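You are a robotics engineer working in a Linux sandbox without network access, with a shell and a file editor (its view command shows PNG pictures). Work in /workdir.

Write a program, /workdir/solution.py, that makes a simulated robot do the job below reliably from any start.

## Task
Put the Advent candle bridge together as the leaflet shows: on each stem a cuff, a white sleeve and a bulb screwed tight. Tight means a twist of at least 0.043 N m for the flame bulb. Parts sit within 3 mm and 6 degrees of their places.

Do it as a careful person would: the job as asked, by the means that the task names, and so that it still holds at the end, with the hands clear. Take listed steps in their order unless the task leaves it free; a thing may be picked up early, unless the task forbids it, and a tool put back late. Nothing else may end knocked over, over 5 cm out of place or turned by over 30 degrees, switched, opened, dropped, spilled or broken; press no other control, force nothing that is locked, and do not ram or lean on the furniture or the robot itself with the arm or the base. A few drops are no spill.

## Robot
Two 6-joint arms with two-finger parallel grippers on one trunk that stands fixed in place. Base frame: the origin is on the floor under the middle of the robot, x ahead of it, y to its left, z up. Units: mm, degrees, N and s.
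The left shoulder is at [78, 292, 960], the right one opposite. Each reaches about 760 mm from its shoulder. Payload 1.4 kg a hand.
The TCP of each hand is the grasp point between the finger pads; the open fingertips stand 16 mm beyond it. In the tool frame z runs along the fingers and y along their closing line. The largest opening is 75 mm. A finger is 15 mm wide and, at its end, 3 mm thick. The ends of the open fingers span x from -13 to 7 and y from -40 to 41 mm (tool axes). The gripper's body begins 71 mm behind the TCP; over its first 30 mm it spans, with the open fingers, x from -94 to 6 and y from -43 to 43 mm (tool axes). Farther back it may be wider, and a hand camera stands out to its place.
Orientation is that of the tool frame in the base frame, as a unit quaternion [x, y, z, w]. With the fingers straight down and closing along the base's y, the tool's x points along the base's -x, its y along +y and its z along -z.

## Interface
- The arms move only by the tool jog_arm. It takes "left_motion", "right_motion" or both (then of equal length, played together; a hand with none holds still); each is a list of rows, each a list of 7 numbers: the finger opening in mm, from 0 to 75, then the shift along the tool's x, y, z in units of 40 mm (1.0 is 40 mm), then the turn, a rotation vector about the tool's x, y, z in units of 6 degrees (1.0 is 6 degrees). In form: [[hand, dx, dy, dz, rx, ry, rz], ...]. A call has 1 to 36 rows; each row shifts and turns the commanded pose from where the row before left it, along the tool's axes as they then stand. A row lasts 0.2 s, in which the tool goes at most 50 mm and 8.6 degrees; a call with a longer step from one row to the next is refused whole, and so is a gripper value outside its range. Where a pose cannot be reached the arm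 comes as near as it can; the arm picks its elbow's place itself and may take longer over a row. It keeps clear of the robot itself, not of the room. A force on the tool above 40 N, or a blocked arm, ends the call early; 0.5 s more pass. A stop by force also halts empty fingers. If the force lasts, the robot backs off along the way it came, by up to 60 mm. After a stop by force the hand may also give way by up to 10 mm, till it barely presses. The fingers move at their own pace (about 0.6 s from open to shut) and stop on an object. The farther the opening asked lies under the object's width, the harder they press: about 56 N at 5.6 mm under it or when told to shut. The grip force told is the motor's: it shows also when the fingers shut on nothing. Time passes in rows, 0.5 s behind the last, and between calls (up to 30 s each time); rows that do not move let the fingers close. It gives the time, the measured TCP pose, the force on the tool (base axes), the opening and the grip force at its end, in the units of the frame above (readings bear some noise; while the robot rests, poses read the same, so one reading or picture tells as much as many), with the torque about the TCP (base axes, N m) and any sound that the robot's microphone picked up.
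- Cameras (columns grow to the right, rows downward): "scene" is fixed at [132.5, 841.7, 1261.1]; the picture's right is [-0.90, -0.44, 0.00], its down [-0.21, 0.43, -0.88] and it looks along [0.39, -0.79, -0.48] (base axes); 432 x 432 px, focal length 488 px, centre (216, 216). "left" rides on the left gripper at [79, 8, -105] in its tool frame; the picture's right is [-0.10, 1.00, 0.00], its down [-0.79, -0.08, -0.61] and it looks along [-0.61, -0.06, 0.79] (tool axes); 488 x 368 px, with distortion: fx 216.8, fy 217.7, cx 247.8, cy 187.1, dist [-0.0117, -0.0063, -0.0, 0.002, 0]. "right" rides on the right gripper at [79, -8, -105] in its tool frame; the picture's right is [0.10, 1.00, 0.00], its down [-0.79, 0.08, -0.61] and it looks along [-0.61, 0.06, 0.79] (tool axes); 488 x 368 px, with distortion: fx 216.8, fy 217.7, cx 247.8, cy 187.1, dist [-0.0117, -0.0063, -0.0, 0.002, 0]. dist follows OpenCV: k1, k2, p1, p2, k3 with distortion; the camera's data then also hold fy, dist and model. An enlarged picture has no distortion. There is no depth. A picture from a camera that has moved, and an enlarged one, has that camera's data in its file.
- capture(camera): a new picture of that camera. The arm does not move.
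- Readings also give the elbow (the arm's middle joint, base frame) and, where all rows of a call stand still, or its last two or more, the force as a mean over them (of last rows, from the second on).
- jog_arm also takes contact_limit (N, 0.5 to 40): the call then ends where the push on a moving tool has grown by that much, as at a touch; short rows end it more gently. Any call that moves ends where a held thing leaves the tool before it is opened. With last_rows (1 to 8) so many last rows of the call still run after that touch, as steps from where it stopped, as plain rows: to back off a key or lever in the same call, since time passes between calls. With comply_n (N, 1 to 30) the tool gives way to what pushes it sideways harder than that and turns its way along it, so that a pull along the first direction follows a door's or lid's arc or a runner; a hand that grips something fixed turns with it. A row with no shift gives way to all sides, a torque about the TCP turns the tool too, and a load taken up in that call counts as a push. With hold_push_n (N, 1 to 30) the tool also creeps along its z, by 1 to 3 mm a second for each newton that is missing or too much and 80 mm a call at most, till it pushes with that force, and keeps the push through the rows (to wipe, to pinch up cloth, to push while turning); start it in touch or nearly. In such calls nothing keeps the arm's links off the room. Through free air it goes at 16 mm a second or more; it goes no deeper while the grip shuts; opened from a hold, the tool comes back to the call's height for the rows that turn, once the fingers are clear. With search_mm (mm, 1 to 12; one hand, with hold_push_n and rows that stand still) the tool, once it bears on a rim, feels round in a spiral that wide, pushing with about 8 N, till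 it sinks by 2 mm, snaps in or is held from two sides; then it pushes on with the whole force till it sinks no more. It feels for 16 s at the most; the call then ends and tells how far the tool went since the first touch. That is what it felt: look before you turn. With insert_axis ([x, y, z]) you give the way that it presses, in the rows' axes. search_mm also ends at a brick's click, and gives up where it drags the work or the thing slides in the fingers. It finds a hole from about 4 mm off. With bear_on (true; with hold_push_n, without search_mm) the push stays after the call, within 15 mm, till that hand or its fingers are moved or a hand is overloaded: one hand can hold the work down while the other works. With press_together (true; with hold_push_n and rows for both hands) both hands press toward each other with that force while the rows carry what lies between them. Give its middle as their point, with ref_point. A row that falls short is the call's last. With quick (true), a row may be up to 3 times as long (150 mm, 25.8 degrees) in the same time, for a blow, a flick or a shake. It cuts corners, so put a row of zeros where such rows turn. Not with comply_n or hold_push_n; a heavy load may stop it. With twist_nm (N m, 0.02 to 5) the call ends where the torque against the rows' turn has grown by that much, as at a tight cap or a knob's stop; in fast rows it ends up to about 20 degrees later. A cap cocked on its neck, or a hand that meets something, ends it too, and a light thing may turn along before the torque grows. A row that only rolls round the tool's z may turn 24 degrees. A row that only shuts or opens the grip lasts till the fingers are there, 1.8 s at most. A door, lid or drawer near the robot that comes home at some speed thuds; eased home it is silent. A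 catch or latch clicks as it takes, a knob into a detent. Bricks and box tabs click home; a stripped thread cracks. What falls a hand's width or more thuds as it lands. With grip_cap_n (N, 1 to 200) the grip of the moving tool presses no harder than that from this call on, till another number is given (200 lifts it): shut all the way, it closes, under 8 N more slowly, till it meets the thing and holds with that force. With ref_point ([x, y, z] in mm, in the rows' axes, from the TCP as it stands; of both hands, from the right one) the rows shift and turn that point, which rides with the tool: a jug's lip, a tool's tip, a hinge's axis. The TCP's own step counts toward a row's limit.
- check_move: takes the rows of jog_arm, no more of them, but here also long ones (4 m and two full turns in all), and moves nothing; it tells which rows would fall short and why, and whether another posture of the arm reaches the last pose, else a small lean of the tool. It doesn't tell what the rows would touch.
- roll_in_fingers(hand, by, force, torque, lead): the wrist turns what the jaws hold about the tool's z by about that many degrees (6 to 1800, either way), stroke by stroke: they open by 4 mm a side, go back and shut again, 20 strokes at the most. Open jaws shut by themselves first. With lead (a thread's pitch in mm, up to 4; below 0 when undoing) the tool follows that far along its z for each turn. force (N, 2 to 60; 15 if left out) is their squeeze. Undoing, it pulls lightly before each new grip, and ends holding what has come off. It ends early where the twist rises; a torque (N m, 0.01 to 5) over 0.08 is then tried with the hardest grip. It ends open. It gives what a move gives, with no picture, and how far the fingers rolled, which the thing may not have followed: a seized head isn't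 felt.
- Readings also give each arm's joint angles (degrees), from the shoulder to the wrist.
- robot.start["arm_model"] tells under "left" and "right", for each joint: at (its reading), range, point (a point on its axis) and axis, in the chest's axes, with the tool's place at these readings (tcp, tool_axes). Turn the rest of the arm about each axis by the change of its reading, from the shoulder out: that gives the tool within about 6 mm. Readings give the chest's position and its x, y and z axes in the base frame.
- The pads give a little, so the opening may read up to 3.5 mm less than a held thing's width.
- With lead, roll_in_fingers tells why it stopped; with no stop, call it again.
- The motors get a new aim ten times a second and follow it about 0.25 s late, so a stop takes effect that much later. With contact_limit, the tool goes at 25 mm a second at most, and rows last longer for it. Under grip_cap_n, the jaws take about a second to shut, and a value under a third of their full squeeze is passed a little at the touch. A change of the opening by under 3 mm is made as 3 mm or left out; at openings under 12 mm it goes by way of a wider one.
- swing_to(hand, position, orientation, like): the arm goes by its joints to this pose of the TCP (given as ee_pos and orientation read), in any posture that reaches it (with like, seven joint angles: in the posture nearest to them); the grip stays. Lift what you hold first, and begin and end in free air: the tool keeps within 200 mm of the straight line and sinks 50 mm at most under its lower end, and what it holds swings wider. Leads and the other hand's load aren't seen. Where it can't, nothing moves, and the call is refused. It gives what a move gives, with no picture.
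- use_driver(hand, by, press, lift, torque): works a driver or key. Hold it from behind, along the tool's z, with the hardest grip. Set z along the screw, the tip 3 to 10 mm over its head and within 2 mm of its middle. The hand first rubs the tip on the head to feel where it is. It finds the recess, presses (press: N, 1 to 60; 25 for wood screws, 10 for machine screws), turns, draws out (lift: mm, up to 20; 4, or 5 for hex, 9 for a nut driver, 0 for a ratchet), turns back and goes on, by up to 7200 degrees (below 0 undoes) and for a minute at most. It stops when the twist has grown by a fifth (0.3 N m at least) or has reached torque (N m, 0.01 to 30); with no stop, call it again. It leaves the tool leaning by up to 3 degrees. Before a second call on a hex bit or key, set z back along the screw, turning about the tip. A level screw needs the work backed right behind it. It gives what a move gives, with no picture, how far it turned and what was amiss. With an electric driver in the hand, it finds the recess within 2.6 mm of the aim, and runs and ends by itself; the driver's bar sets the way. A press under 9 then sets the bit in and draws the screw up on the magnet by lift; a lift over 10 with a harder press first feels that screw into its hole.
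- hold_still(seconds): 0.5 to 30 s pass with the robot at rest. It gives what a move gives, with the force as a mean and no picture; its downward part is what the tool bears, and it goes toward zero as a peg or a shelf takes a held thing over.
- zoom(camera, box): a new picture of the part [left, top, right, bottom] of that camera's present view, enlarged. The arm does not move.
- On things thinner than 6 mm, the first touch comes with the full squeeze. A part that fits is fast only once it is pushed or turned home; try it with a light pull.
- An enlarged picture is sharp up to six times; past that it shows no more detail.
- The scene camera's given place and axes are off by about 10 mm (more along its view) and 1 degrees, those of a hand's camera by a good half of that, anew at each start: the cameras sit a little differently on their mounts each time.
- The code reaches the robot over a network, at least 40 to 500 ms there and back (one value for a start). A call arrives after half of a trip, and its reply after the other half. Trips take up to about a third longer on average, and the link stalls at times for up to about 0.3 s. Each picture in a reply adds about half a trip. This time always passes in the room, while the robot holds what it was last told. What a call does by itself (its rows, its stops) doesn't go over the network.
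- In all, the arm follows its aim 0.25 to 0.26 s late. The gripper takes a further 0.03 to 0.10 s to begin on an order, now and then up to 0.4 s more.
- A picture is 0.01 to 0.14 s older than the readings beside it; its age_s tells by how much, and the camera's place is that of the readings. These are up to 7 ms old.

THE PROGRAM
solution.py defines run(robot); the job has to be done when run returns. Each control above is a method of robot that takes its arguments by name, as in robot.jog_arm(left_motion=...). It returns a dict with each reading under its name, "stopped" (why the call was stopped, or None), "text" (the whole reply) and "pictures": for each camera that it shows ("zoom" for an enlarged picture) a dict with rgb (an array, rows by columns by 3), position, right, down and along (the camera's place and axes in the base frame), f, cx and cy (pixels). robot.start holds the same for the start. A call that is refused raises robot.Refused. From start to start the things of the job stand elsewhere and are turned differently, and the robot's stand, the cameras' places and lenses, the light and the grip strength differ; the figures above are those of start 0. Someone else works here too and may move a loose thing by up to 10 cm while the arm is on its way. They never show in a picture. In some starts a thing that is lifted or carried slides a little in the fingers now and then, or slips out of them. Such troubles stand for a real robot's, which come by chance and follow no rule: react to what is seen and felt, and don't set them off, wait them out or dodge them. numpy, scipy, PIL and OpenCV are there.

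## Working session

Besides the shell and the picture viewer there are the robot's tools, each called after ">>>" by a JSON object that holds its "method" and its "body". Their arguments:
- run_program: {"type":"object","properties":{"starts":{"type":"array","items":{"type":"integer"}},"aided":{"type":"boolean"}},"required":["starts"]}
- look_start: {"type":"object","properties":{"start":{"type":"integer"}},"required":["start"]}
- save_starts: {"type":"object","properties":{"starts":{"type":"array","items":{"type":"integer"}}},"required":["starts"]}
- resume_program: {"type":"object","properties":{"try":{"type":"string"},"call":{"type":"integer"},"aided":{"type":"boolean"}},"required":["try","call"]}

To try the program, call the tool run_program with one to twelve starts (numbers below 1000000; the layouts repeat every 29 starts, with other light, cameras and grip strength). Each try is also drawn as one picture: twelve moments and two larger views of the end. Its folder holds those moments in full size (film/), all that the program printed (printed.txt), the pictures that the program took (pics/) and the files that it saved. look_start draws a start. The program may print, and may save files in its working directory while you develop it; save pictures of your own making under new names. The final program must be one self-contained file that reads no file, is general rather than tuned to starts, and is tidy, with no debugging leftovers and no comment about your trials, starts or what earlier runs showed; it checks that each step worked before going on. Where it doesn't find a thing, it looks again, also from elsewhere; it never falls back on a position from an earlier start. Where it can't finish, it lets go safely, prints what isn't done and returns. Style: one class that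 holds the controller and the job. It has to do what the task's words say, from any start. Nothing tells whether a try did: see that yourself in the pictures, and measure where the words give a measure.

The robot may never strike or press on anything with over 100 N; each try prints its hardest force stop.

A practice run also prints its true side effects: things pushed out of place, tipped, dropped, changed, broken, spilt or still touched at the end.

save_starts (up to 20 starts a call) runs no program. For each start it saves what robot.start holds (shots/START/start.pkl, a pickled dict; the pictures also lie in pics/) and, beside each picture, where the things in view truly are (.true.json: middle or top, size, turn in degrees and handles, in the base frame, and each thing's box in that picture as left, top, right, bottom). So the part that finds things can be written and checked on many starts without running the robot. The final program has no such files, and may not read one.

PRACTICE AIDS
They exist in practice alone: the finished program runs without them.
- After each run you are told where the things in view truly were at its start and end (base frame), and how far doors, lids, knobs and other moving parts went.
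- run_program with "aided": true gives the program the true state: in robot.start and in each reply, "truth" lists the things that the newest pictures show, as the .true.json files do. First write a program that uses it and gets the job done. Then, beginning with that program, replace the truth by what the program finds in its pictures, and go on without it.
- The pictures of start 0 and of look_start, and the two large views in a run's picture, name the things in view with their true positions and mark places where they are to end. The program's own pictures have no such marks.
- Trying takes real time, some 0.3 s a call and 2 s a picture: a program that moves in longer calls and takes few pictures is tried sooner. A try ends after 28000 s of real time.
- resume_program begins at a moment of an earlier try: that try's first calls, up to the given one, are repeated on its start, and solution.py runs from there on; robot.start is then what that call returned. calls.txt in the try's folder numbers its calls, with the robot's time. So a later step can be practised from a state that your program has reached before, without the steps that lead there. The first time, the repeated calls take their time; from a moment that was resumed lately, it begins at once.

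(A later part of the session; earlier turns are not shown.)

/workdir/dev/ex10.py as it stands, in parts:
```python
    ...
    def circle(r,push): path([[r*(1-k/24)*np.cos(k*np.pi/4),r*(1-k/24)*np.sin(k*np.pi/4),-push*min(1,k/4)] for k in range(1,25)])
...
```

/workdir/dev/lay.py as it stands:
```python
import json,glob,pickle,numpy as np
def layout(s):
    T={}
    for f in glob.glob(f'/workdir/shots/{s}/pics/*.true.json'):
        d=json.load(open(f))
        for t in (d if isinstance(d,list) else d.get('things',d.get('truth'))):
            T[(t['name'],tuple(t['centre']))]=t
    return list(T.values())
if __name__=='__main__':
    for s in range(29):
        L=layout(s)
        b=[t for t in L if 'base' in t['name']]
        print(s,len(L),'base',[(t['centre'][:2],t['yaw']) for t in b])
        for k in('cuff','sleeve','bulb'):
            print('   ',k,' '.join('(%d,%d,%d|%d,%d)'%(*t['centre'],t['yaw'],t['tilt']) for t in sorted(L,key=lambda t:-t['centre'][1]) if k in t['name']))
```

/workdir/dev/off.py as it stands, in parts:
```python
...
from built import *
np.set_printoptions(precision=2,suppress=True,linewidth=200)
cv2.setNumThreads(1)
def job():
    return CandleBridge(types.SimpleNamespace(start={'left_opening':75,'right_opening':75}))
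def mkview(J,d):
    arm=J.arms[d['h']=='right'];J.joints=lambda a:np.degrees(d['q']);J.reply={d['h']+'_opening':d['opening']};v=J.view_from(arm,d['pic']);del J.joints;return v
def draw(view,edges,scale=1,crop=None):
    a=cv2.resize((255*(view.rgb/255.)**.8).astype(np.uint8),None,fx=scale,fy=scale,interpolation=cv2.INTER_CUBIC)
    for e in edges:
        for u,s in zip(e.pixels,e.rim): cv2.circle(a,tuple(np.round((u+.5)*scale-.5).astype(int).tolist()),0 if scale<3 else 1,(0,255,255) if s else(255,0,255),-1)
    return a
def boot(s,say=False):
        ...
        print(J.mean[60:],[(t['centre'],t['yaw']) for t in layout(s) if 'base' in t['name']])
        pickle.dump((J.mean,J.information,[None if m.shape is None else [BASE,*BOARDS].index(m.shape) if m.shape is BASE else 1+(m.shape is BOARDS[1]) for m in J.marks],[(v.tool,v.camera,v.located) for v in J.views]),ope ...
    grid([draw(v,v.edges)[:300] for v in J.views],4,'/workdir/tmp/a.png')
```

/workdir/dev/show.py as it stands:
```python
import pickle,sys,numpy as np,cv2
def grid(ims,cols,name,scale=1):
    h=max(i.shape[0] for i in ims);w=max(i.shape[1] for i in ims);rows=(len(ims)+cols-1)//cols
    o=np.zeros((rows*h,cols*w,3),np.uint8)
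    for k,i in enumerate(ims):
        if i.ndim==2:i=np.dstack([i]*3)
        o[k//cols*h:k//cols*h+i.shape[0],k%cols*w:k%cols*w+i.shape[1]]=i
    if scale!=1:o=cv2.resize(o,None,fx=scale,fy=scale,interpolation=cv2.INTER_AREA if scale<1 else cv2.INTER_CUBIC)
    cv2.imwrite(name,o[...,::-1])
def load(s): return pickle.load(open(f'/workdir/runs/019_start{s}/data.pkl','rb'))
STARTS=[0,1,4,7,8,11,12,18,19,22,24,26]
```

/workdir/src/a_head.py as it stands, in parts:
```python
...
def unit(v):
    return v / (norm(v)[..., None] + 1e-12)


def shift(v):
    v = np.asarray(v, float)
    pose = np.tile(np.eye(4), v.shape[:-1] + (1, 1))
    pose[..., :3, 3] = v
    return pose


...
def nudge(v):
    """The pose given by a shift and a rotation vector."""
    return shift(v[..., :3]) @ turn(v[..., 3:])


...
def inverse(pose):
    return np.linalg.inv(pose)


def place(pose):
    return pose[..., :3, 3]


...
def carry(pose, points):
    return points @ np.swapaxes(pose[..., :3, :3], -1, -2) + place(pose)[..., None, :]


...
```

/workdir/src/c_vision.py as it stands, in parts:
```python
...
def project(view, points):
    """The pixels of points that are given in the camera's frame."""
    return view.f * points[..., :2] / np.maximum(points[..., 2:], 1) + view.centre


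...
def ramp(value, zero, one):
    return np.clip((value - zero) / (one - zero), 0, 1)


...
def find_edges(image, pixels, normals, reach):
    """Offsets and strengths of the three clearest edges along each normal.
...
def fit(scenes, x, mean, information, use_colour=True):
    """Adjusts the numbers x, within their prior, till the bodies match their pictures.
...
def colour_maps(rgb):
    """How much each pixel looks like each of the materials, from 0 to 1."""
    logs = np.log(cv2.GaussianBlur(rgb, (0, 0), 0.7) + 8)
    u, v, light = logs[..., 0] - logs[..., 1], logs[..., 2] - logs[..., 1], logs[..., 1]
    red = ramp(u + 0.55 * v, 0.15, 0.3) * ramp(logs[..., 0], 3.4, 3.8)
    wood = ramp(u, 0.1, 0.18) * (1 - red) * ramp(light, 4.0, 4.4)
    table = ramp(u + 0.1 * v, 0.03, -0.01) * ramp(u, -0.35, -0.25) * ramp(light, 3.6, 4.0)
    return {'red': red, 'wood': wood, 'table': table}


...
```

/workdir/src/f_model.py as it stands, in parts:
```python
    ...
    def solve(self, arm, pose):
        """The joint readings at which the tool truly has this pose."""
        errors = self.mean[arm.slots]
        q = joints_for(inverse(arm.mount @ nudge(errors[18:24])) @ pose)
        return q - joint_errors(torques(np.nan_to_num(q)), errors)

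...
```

```bash
cd /workdir; sed -i 's/np.set_printoptions(precision=2,suppress=True,linewidth=200)/np.set_printoptions(precision=2,suppress=True,linewidth=200,legacy="1.25")/' dev/off.py; export OMP_NUM_THREADS=1; (python3 dev/off.py 1 4 7 11 12 > tmp/o1.txt &  python3 dev/off.py 18 19 22 24 26 8 > tmp/o2.txt; wait); cat tmp/o1.txt tmp/o2.txt
```

```text
1 base 0.92 0.97 [541.54  51.3   90.34] 1.1
[0.97, 0.94, 0.9, 0.9, 0.94, 0.95, 0.95, 0.98, 0.97, 0.93, 0.94, 0.87]
board 0.51 [ 532.38 -284.13  -10.71] [0.67, 0.68, 0.79, 0.74]
board 0.42 [511.59 354.    -0.14] [0.62, 0.49, 0.49, 0.5]
[0.87, 0.85, 0.88, 0.94, 0.87, 0.84, 0.86, 0.9, 0.88, 0.86, 0.88, 0.87, 0.88, 0.76, 0.89, 0.86] 10.4
[ 0.11  0.3   0.28  1.29 -1.54  0.11  0.    0.03  0.02  0.11  0.29 -0.01  0.    0.    0.    0.16  0.09 -0.01 -1.04 -2.56 -0.27  0.22 -1.04  0.   -8.28 -2.54  0.58 -0.29  0.06  0.1 ]
[ 0.2   0.59  0.15  2.32 -2.65  1.6   0.    0.01  0.03  0.25  0.4   0.    0.    0.01  0.    0.09  0.07  0.   -2.29  1.64  1.7   0.08 -0.64  0.    7.49  2.39 -0.18  0.47 -0.5  -0.21]
[ 544.22   52.64   90.27  532.73 -284.21  -10.64  512.29  354.34   -0.47] [([554.0, 59.0, 817.0], -89.0)]
4 base 0.93 0.89 [477.46  72.34 132.2 ] 1.1
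[0.89, 0.94, 0.92, 0.9, 0.95, 0.94, 0.97, 0.95, 0.89, 0.98, 0.89]
board 0.51 [ 465.04 -238.84   -4.34] [0.63, 0.65, 0.72, 0.69]
board 0.46 [457.85 368.06   2.64] [0.68, 0.58, 0.57, 0.58]
[0.89, 0.83, 0.89, 0.9, 0.89, 0.86, 0.88, 0.81, 0.91, 0.85, 0.91, 0.94, 0.82, 0.92, 0.91, 0.86] 9.7
[-0.54  0.18 -0.23  1.26  0.56 -0.66  0.    0.02 -0.01  0.06  0.47 -0.01  0.    0.   -0.    0.15  0.11 -0.   -6.74  1.07 -0.48  0.1  -0.47 -0.    4.59 -0.65  1.47  0.23  0.79  0.07]
[-0.99  0.17  0.57  4.18  2.03  0.72  0.    0.02  0.03  0.23  0.39 -0.    0.    0.    0.01  0.11  0.07 -0.    5.53 -0.59 -0.22 -0.09 -0.51 -0.   -3.34 -0.2   0.36  0.36  0.84 -0.01]
[ 464.16   65.8   130.95  465.58 -238.84   -4.26  457.96  368.04    2.64] [([476.0, 66.0, 817.0], 131.0)]
7 base 0.72 0.72 [ 471.39 -262.93   24.57] 1.0
[0.72, 0.9, 0.86, 0.87, 0.95, 0.89, 0.96, 0.94, 0.96, 0.91]
board 0.51 [ 457.71 -493.83   -5.63] [0.54, 0.54, 0.62, 0.6]
board 0.46 [466.85 106.62  -0.91] [0.52, 0.47, 0.49, 0.48]
[0.86, 0.79, 0.89, 0.84, 0.75, 0.0, 0.0, 0.75, 0.85, 0.76, 0.86, 0.93, 0.85, 0.81, 0.84, 0.8] 9.5
[-0.32  0.34 -0.16 -1.16 -0.81  0.54  0.    0.05 -0.04  0.19  0.35  0.    0.    0.   -0.    0.06  0.01  0.   -6.89  3.09 -2.8   0.19 -0.95 -0.   -1.62  3.7   1.66  0.32 -0.52 -0.2 ]
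[-0.79  0.11  0.65  2.07  1.13 -1.86  0.    0.    0.01  0.1   0.25  0.    0.    0.    0.01  0.18  0.03  0.    3.85 -1.89 -2.65  0.08 -0.74 -0.    6.5   2.33  0.92 -0.21  0.31 -0.06]
[ 474.52 -258.15   22.35  458.18 -496.22   -6.48  467.2   108.47   -0.58] [([481.0, -255.0, 817.0], 23.0)]
11 base 0.94 0.88 [443.88 120.89 143.68] 1.1
[0.88, 0.91, 0.96, 0.95, 0.95, 0.93, 0.96, 0.95, 0.92, 0.97]
board 0.54 [ 382.41 -238.81    4.63] [0.62, 0.65, 0.75, 0.7]
board 0.52 [416.64 392.72   3.41] [0.76, 0.68, 0.69, 0.7]
[0.93, 0.92, 0.95, 0.88, 0.91, 0.91, 0.91, 0.92, 0.91, 0.83, 0.94, 0.9, 0.88, 0.83, 0.87, 0.83] 9.5
[-0.26  0.32  0.22  0.45 -1.12 -1.82  0.    0.03 -0.02  0.03  0.26 -0.01  0.    0.    0.    0.14  0.06 -0.   -2.38  0.61 -2.69  0.05 -0.9  -0.   -2.84  1.16  3.39 -0.2   0.16  0.01]
[-0.39  0.97  0.54  2.46 -1.02 -0.28  0.   -0.02 -0.   -0.04  0.3   0.    0.    0.01  0.01  0.13  0.02  0.    1.81 -0.03 -2.58 -0.04 -0.6  -0.   -5.13  1.17 -0.18  0.68 -0.31 -0.03]
[ 439.79  121.62  141.41  383.15 -238.42    4.4   416.25  392.23    3.1 ] [([447.0, 125.0, 817.0], -38.0)]
12 base 0.86 0.91 [469.8   24.46   7.21] 1.0
[0.92, 0.96, 0.9, 0.92, 0.91, 0.94, 0.94, 0.96, 0.96, 0.93, 0.83]
board 0.65 [ 479.21 -190.44    7.7 ] [0.6, 0.62, 0.7, 0.65]
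board 0.47 [458.57 396.02  -0.14] [0.62, 0.58, 0.56, 0.56]
[0.89, 0.9, 0.94, 0.91, 0.93, 0.88, 0.93, 0.86, 0.91, 0.91, 0.92, 0.93, 0.86, 0.95, 0.92, 0.9] 9.8
[-0.18  0.51 -0.41  1.12 -0.89  0.26  0.    0.01 -0.02  0.3   0.64 -0.01  0.    0.01 -0.    0.16  0.11 -0.   -6.41  1.35  0.92  0.08 -0.7  -0.   12.32  7.94 -3.27  0.41  0.19 -0.36]
[-1.1  -0.2   0.6   3.26  1.03 -1.91  0.    0.03  0.03  0.25  0.17 -0.    0.   -0.    0.01  0.07  0.09 -0.    3.65 -0.96 -2.28 -0.02 -0.23 -0.    0.65 -1.51 -0.98 -0.35  0.45  0.14]
[ 475.2    32.6     7.67  479.8  -190.64    7.95  458.78  395.89   -0.09] [([485.0, 36.0, 817.0], 8.0)]
18 base 0.87 0.93 [528.85  77.14  40.63] 1.1
[0.93, 0.97, 0.84, 0.81, 0.87, 0.87, 0.96, 0.96, 0.96, 0.73]
board 0.5 [513.97 358.87  -0.92] [0.59, 0.48, 0.56, 0.52]
board 0.56 [ 500.43 -276.26    1.19] [0.58, 0.58, 0.65, 0.63]
[0.88, 0.95, 0.88, 0.87, 0.91, 0.9, 0.85, 0.92, 0.85, 0.83, 0.87, 0.87, 0.84, 0.83, 0.89, 0.82] 9.6
[-0.62 -0.   -0.3   1.39  0.16 -1.5   0.    0.03 -0.01  0.22  0.48 -0.    0.   -0.   -0.    0.14  0.11 -0.   -3.25  2.1  -0.6   0.05 -0.61 -0.    2.02  1.89 -2.88  0.31 -0.28 -0.02]
[-0.72  0.1  -0.05  3.15  1.15 -2.92  0.    0.03  0.03  0.25  0.62 -0.    0.    0.   -0.    0.11  0.1  -0.   -0.13 -0.28 -0.12 -0.26 -0.7  -0.    5.83 -1.67 -4.88 -0.59 -0.31  0.18]
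[ 517.47   69.9    38.49  513.4   359.74   -0.62  502.09 -277.57    1.08] [([527.0, 71.0, 817.0], 39.0)]
19 base 0.94 0.95 [525.86  81.5  112.84] 1.1
[0.95, 0.93, 0.85, 0.87, 0.85, 0.9, 0.95, 0.97, 0.94, 0.95, 0.96]
board 0.64 [ 430.37 -221.55   -6.85] [0.63, 0.64, 0.76, 0.67]
board 0.61 [458.82 411.51  -2.13] [0.75, 0.63, 0.65, 0.65]
[0.85, 0.87, 0.89, 0.91, 0.85, 0.89, 0.89, 0.94, 0.89, 0.85, 0.91, 0.92, 0.83, 0.86, 0.91, 0.86] 9.8
[-0.55  0.08  0.07  0.88  1.02 -0.1   0.    0.01 -0.04  0.19  0.23  0.    0.    0.    0.    0.14  0.07  0.   -3.74 -0.76 -1.53 -0.08 -0.32 -0.   -1.85  0.98  0.69  0.07  0.47 -0.05]
[-0.54  0.64  0.68  1.95  0.37 -0.    0.    0.01  0.03 -0.1   0.    0.    0.    0.01  0.01  0.1   0.02  0.    0.82  1.05 -2.76 -0.38 -0.66 -0.   -3.49 -0.22  4.27  0.2   0.11  0.02]
[ 519.85   80.84  112.25  431.69 -221.75   -6.88  458.43  411.55   -2.44] [([528.0, 82.0, 817.0], -67.0)]
22 base 0.69 0.95 [481.45  95.13  42.29] 1.0
[0.95, 0.92, 0.97, 0.93, 0.88, 0.91, 0.98, 0.95, 0.91, 0.88]
board 0.56 [ 468.49 -190.79   -1.61] [0.58, 0.58, 0.65, 0.65]
board 0.53 [488.86 407.34  17.16] [0.71, 0.65, 0.66, 0.66]
[0.93, 0.89, 0.9, 0.91, 0.9, 0.9, 0.88, 0.94, 0.87, 0.9, 0.92, 0.9, 0.85, 0.93, 0.84, 0.86] 9.2
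[-0.3   0.1  -0.2  -1.38  0.29  0.18  0.    0.05  0.01  0.06  0.27 -0.01  0.    0.   -0.    0.09  0.04 -0.   -8.85 -0.09 -1.75  0.14 -0.99 -0.   -3.59  3.38  1.75  0.62 -0.09 -0.18]
[ -0.46   0.26  -0.4    3.2    0.04   0.35   0.     0.02   0.02   0.62   1.35  -0.     0.     0.    -0.     0.14   0.14  -0.     5.54   0.73   4.79  -0.13  -0.63  -0.    10.58  -1.25 -11.92   0.46
  -0.36   0.01]
[ 478.91   95.38   42.52  468.31 -189.57   -1.81  489.73  406.06   16.98] [([482.0, 97.0, 817.0], -137.0)]
24 base 0.92 0.82 [407.    92.29 150.75] 1.1
[0.82, 0.95, 0.91, 0.88, 0.89, 0.97, 0.96, 0.89, 0.98, 0.96]
board 0.55 [ 415.01 -276.18  175.57] [0.65, 0.64, 0.72, 0.73]
board 0.48 [417.2  362.23   1.21] [0.59, 0.51, 0.54, 0.53]
[0.86, 0.91, 0.87, 0.83, 0.93, 0.87, 0.88, 0.89, 0.9, 0.82, 0.89, 0.86, 0.94, 0.82, 0.85, 0.71] 9.2
[-0.04  0.25  0.14  0.1  -0.29  0.58  0.    0.02 -0.01 -0.14 -0.26  0.01  0.    0.    0.    0.14  0.03  0.    2.86 -2.62 -4.59  0.04 -0.59 -0.   -8.5   1.24  9.62 -0.15  0.03 -0.11]
[ 0.85  1.53 -1.05 -1.06 -3.52 -0.35  0.    0.01 -0.07  0.27  0.5   0.    0.    0.02 -0.01  0.1   0.04  0.   -8.47  0.87 -1.5   0.18 -1.22  0.    4.99  3.12 -2.88 -0.15  0.11 -0.15]
[ 411.82  100.37  151.11  416.31 -276.25  175.23  417.46  362.55    0.7 ] [([410.0, 104.0, 817.0], 151.0)]
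26 base 0.62 0.95 [501.36 -67.16 126.52] 1.0
[0.95, 0.93, 0.91, 0.85, 0.93, 0.88, 0.92, 0.92, 0.91, 0.96, 0.0]
board 0.49 [ 463.55 -358.61    1.5 ] [0.57, 0.58, 0.67, 0.63]
board 0.46 [488.6  262.11 181.11] [0.48, 0.54, 0.48, 0.55]
[0.83, 0.76, 0.92, 0.8, 0.79, 0.75, 0.97, 0.74, 0.83, 0.88, 0.83, 0.93, 0.88, 0.88, 0.91, 0.92] 9.6
[ 1.52  0.69  0.26  2.31 -2.35  3.07  0.    0.02  0.02  0.14  0.34  0.    0.    0.01  0.    0.1   0.06  0.    6.9   2.42  0.14  0.22 -0.78  0.01 -0.79  7.1  -1.76  0.36 -0.18 -0.47]
[  0.73  -0.01  -1.41  -2.5    0.87  -3.09   0.     0.05  -0.05   0.08   0.36  -0.     0.    -0.    -0.01   0.1    0.06  -0.   -13.39  -7.04  -4.62  -0.02  -0.57   0.    -3.19   2.25  -2.85  -0.08
  -0.13   0.03]
[ 504.31  -63.25  124.15  463.49 -358.23    1.43  489.79  262.44  180.91] [([504.0, -68.0, 817.0], 123.0)]
8 base 0.73 0.77 [ 469.32 -268.96   25.84] 1.0
[0.76, 0.93, 0.74, 0.78, 0.97, 0.87, 0.97, 0.95, 0.93]
board 0.57 [ 451.79 -526.69    0.76] [0.65, 0.68, 0.73, 0.71]
board 0.44 [457.65 111.99   3.69] [0.74, 0.66, 0.71, 0.7]
[0.9, 0.88, 0.9, 0.84, 0.82, 0.67, 0.0, 0.81, 0.9, 0.76, 0.83, 0.93, 0.83, 0.81, 0.82, 0.89] 9.0
[-0.37  1.    0.47  1.84  0.25  1.59  0.    0.02  0.01  0.19  0.52 -0.    0.    0.01  0.    0.07  0.05 -0.   -1.25 -0.88  0.84  0.17 -0.96 -0.   -4.91  5.15  1.    0.6   0.04 -0.33]
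[-0.1   0.31  0.56  3.64 -0.86  2.28  0.    0.01  0.03  0.15  0.47 -0.02  0.    0.    0.01  0.16  0.07 -0.01  4.12 -1.07 -3.06  0.18 -1.03 -0.    1.15  2.51 -2.1   0.03 -0.04 -0.21]
[ 456.2  -267.89   29.2   451.46 -526.49    0.55  457.69  112.17    3.74] [([470.0, -262.0, 817.0], -151.0)]
```

View /workdir/tmp/a.png

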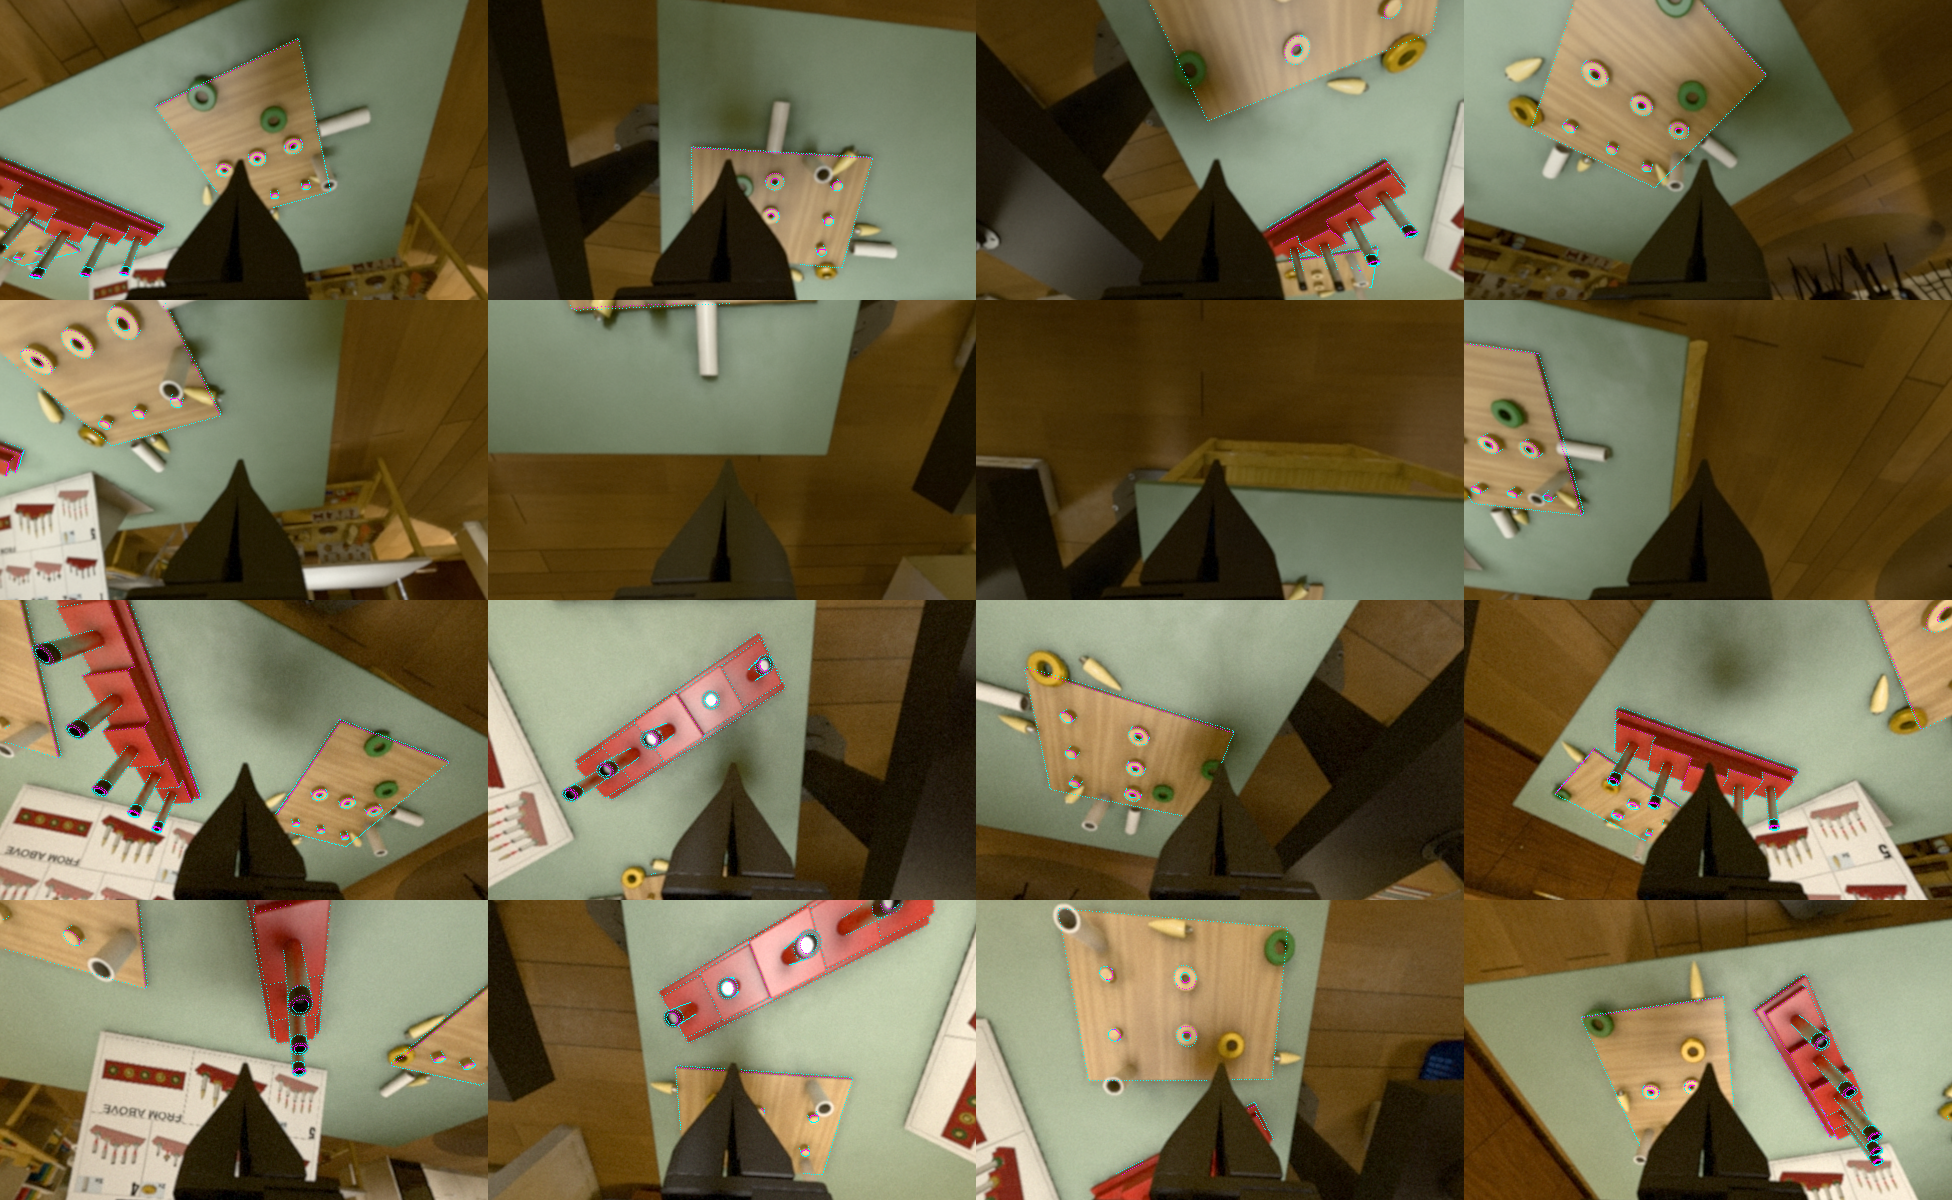

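```bash
cd /workdir
python3 - <<'E'
s=open('src/c_vision.py').read()
s=s.replace("return {'red': red, 'wood': wood, 'table': table}","return {'red': red, 'wood': wood, 'table': table, 'finger': ramp(logs.max(2), 4.7, 4.2)}")
open('src/c_vision.py','w').write(s)
E
cat > dev/fing.py <<'E'
from off import *
from scipy.optimize import least_squares
import scipy.sparse as sp
G=[]
for s in STARTS:
    J=job();J.mean,J.information,_,_=pickle.load(open(f'/workdir/tmp/cal{s}.pkl','rb'));D=load(s);C=np.linalg.inv(J.information)
    for arm in J.arms:
        V=[mkview(J,d) for d in D if d['tag']=='fingers' and d['h']==arm.name];k=slice(arm.slots.start+24,arm.slots.stop)
        m=J.mean.copy();info=np.linalg.inv(C[k,k]+np.diag([2,2,2,.1,.1,.1])**2)
        def scenes(x):
            S=np.tile(m,(len(x),1));S[:,k]=x
            return [(v,[(b,inverse(J.lens(v,S))@p) for b,p in v.hand],[0,1]) for v in V]
        x,g,e=fit(scenes,m[k],m[k],info)
        G.append(Record(V=V,prior=m[k],L=np.linalg.cholesky(np.linalg.inv(C[k,k]+np.diag([.5,.5,.5,.05,.05,.05])**2)).T,x=x,s=s,name=arm.name))
# A tip inner, B tip outer, C outer kink, D outer root, E front kink, F front root
P0=np.array([[6.5,0,13.5],[6.5,3,13.5],[7,8,-12],[7,15,-30],[-4,0,13.5],[-28,0,-12.]])
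SEG=[(0,1,(0,0,1)),(1,2,(0,1,0)),(2,3,(0,1,0)),(0,4,(0,0,1)),(4,5,(-1,0,0))]
def lens(v,x): at=place(v.lens);return shift(at)@nudge(x)@shift(-at)@v.lens
def pts(P,side,o): return P*[1,side,1]+[0,side*o,0]
P=P0.copy()
for it,reach in enumerate((6,4,3,2)):
    obs=[]
    for gi,g in enumerate(G):
        for v in g.V:
            o=v.hand[1][1][1,3];T=inverse(lens(v,g.x))
            for side in(-1,1):
                Q=pts(P,side,o)
                for si,(a,b,n) in enumerate(SEG):
                    if si>=3 and o<30 and (o<5 or side*place(v.lens)[1]>0): continue
                    t=np.linspace(.15,.85,3 if si==0 else 5 if si==3 else 12)[:,None];Xs=Q[a]*(1-t)+Q[b]*t;u=project(v,carry(T,Xs));d=unit(u[-1]-u[0]);nn=np.array([-d[1],d[0]])
                    nn*=np.sign(nn@(project(v,carry(T,Xs+.1*np.array(n)*[1,side,1]))[0]-u[0]));N=np.tile(nn,(len(u),1))
                    off,w=find_edges(v.rgb,u,N,reach);k=(w[:,0]>.6)&((u>4)&(u<[484,368])).all(1)
                    if k.any(): obs.append((gi,v,side,o,a,b,(u+N*off[:,:1])[k],nn,si))
    def res(z,lab=False):
        Pz=z[:18].reshape(6,3);r=[];Ts={}
        for gi,v,side,o,a,b,u,nn,si in obs:
            if id(v) not in Ts: Ts[id(v)]=inverse(lens(v,z[18+6*gi:24+6*gi]))
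            e=project(v,carry(Ts[id(v)],pts(Pz[[a,b]],side,o)));d=unit(e[1]-e[0]);n=np.array([-d[1],d[0]]);r.append((u-e[0])@n*np.sign(n@nn)/.7)
        if lab: return r
        return np.concatenate(r+[g.L@(z[18+6*i:24+6*i]-g.prior) for i,g in enumerate(G)]+[((Pz-P0)/np.array([[3,.02,3],[3,3,3],[3,3,5],[3,5,.02],[3,.02,5],[9,.02,.02]])).ravel()])
    z=np.r_[P.ravel(),np.concatenate([g.x for g in G])];r=res(z);own=np.r_[np.concatenate([np.full(len(o[6]),o[0]) for o in obs]),np.repeat(np.arange(len(G)),6),np.full(18,-1)]
    for k in range(2):
        r=res(z);Jm=np.zeros((len(r),len(z)))
        for j in range(18): d=0*z;d[j]=.01;Jm[:,j]=(res(z+d)-r)/.01
        for j in range(6):
            d=0*z;d[18+j::6]=.01;c=(res(z+d)-r)/.01;m=own>=0;Jm[np.flatnonzero(m),18+6*own[m]+j]=c[m]
        w=1/(1+r**2);w[-18-6*len(G):]=1;z=z-np.linalg.solve(Jm.T*w@Jm,Jm.T@(w*r))
    P=z[:18].reshape(6,3)
    for i,g in enumerate(G): g.x=z[18+6*i:24+6*i]
    R=res(z,True);print(P.tolist() if 0 else P.ravel(),[round(float(np.median(abs(np.concatenate([r for r,o in zip(R,obs) if o[8]==k])))*.7),2) for k in range(5)])
d=np.array([g.x-g.prior for g in G]);print(d.mean(0),d.std(0),np.array([g.x for g in G]).mean(0),np.array([g.x for g in G]).std(0));print(d[::2].mean(0),d[1::2].mean(0))
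ims=[]
for v in G[0].V+G[9].V:
    g=G[0] if v in G[0].V[:0] or any(v is w for w in G[0].V) else G[9];a=draw(v,[],1);T=inverse(lens(v,g.x))
    for side in(-1,1):
        for u in project(v,carry(T,pts(P,side,v.hand[1][1][1,3]))): cv2.circle(a,tuple(np.round(u).astype(int).tolist()),1,(0,255,255),-1)
    ims.append(a[90:])
grid(ims,3,'/workdir/tmp/a.png')
E
export OMP_NUM_THREADS=1; cd dev; time python3 fing.py
```

```text
[  6.92  -0.    13.76   7.28   2.81  12.04   7.17   7.46 -13.44   7.65  13.93 -30.    -5.2    0.    13.76 -25.15   0.04 -12.  ] [1.18, 0.37, 0.34, 0.27, 0.34]
[  6.8    0.    13.9    7.08   2.75  13.3    7.17   7.46 -13.46   7.5   14.09 -30.    -5.04   0.01  13.87 -25.4    0.03 -12.  ] [0.69, 0.27, 0.24, 0.23, 0.29]
[  6.75  -0.    13.92   6.89   2.76  14.09   7.09   7.5  -13.32   7.31  14.28 -30.    -4.96   0.    13.95 -25.42   0.03 -12.  ] [0.6, 0.2, 0.19, 0.19, 0.28]
[  6.71  -0.    13.91   6.85   2.76  14.31   7.05   7.52 -13.27   7.24  14.36 -30.    -4.93   0.    13.99 -25.43   0.03 -12.  ] [0.52, 0.19, 0.17, 0.18, 0.28]
[ 0.03  0.01  0.04 -0.02 -0.    0.04] [0.31 0.98 2.89 0.14 0.04 0.35] [ 0.08  1.78 -0.17  0.12  0.05 -0.04] [5.54 2.53 6.35 0.32 0.36 0.4 ]
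[-0.02 -0.22  0.07 -0.05  0.    0.03] [ 0.07  0.24  0.01  0.01 -0.01  0.04]
real	0m9.980s
user	0m8.446s
sys	0m0.646s
```

View /workdir/tmp/a.png

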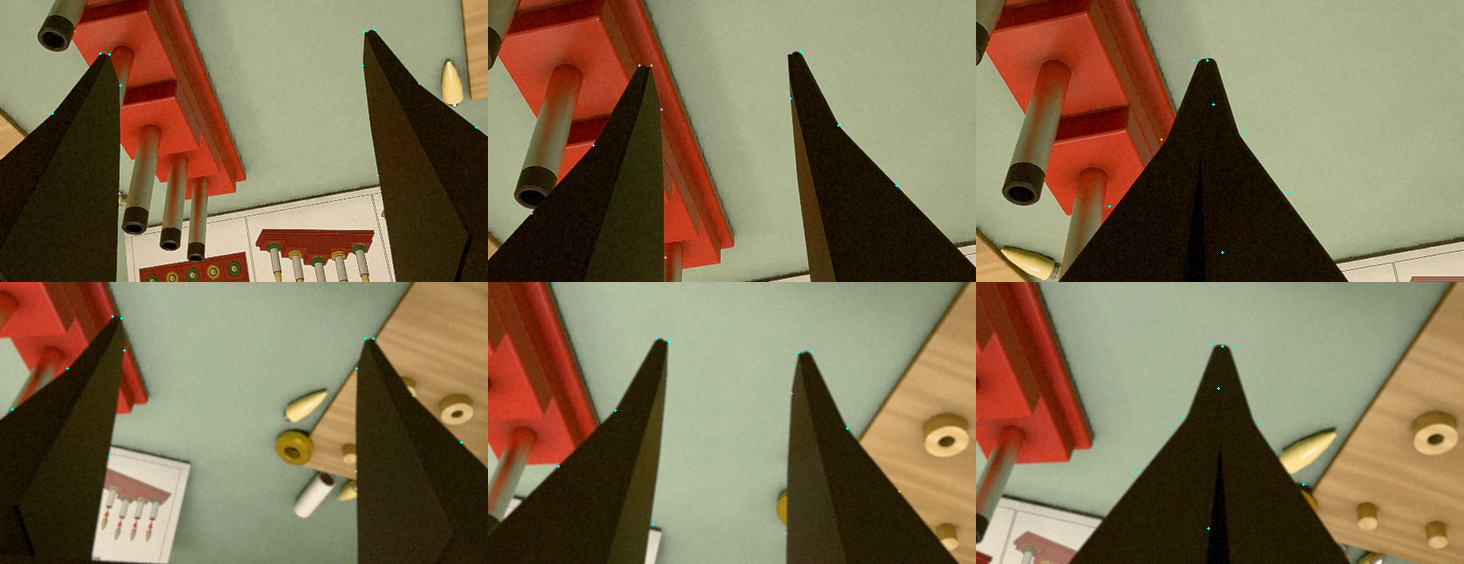

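```bash
cd /workdir/dev; sed -i "s/if d\['tag'\]=='fingers' and d\['h'\]==arm.name\]/if d['tag']=='fingers' and d['h']==arm.name and d['opening']>10]/" fing.py; export OMP_NUM_THREADS=1; python3 fing.py; python3 -c "
from show import *
print([[d['opening'] for d in load(s)[:3]] for s in STARTS[:5]])"
```

```text
[  6.61  -0.    13.91   6.78   2.83  14.09   7.01   7.55 -13.17   7.14  14.47 -30.    -5.12   0.    13.89 -25.28   0.03 -12.  ] [0.38, 0.17, 0.16, 0.22, 0.29]
[  6.54  -0.    13.97   6.8    2.77  14.4    6.99   7.55 -13.2    7.18  14.43 -30.    -4.98   0.    13.96 -25.4    0.03 -12.  ] [0.37, 0.17, 0.15, 0.19, 0.26]
[  6.52  -0.    13.96   6.8    2.76  14.52   6.99   7.55 -13.19   7.19  14.42 -30.    -4.94   0.    13.99 -25.41   0.02 -12.  ] [0.37, 0.18, 0.15, 0.19, 0.26]
[  6.52  -0.    13.96   6.8    2.75  14.55   6.99   7.55 -13.19   7.19  14.42 -30.    -4.92   0.    14.   -25.41   0.03 -12.  ] [0.37, 0.18, 0.15, 0.18, 0.26]
[ 0.02  0.07  0.03 -0.01 -0.    0.06] [0.3  0.94 2.91 0.13 0.05 0.34] [ 0.08  1.83 -0.18  0.13  0.05 -0.02] [5.53 2.66 6.36 0.33 0.37 0.37]
[-0.03 -0.09  0.03 -0.03  0.    0.08] [ 0.08  0.22  0.03  0.01 -0.01  0.03]
[[75.0, 29.4, 0.0], [75.0, 30.2, 0.0], [75.0, 29.7, 0.0], [75.0, 30.1, 0.0], [75.2, 30.4, 0.0]]
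```

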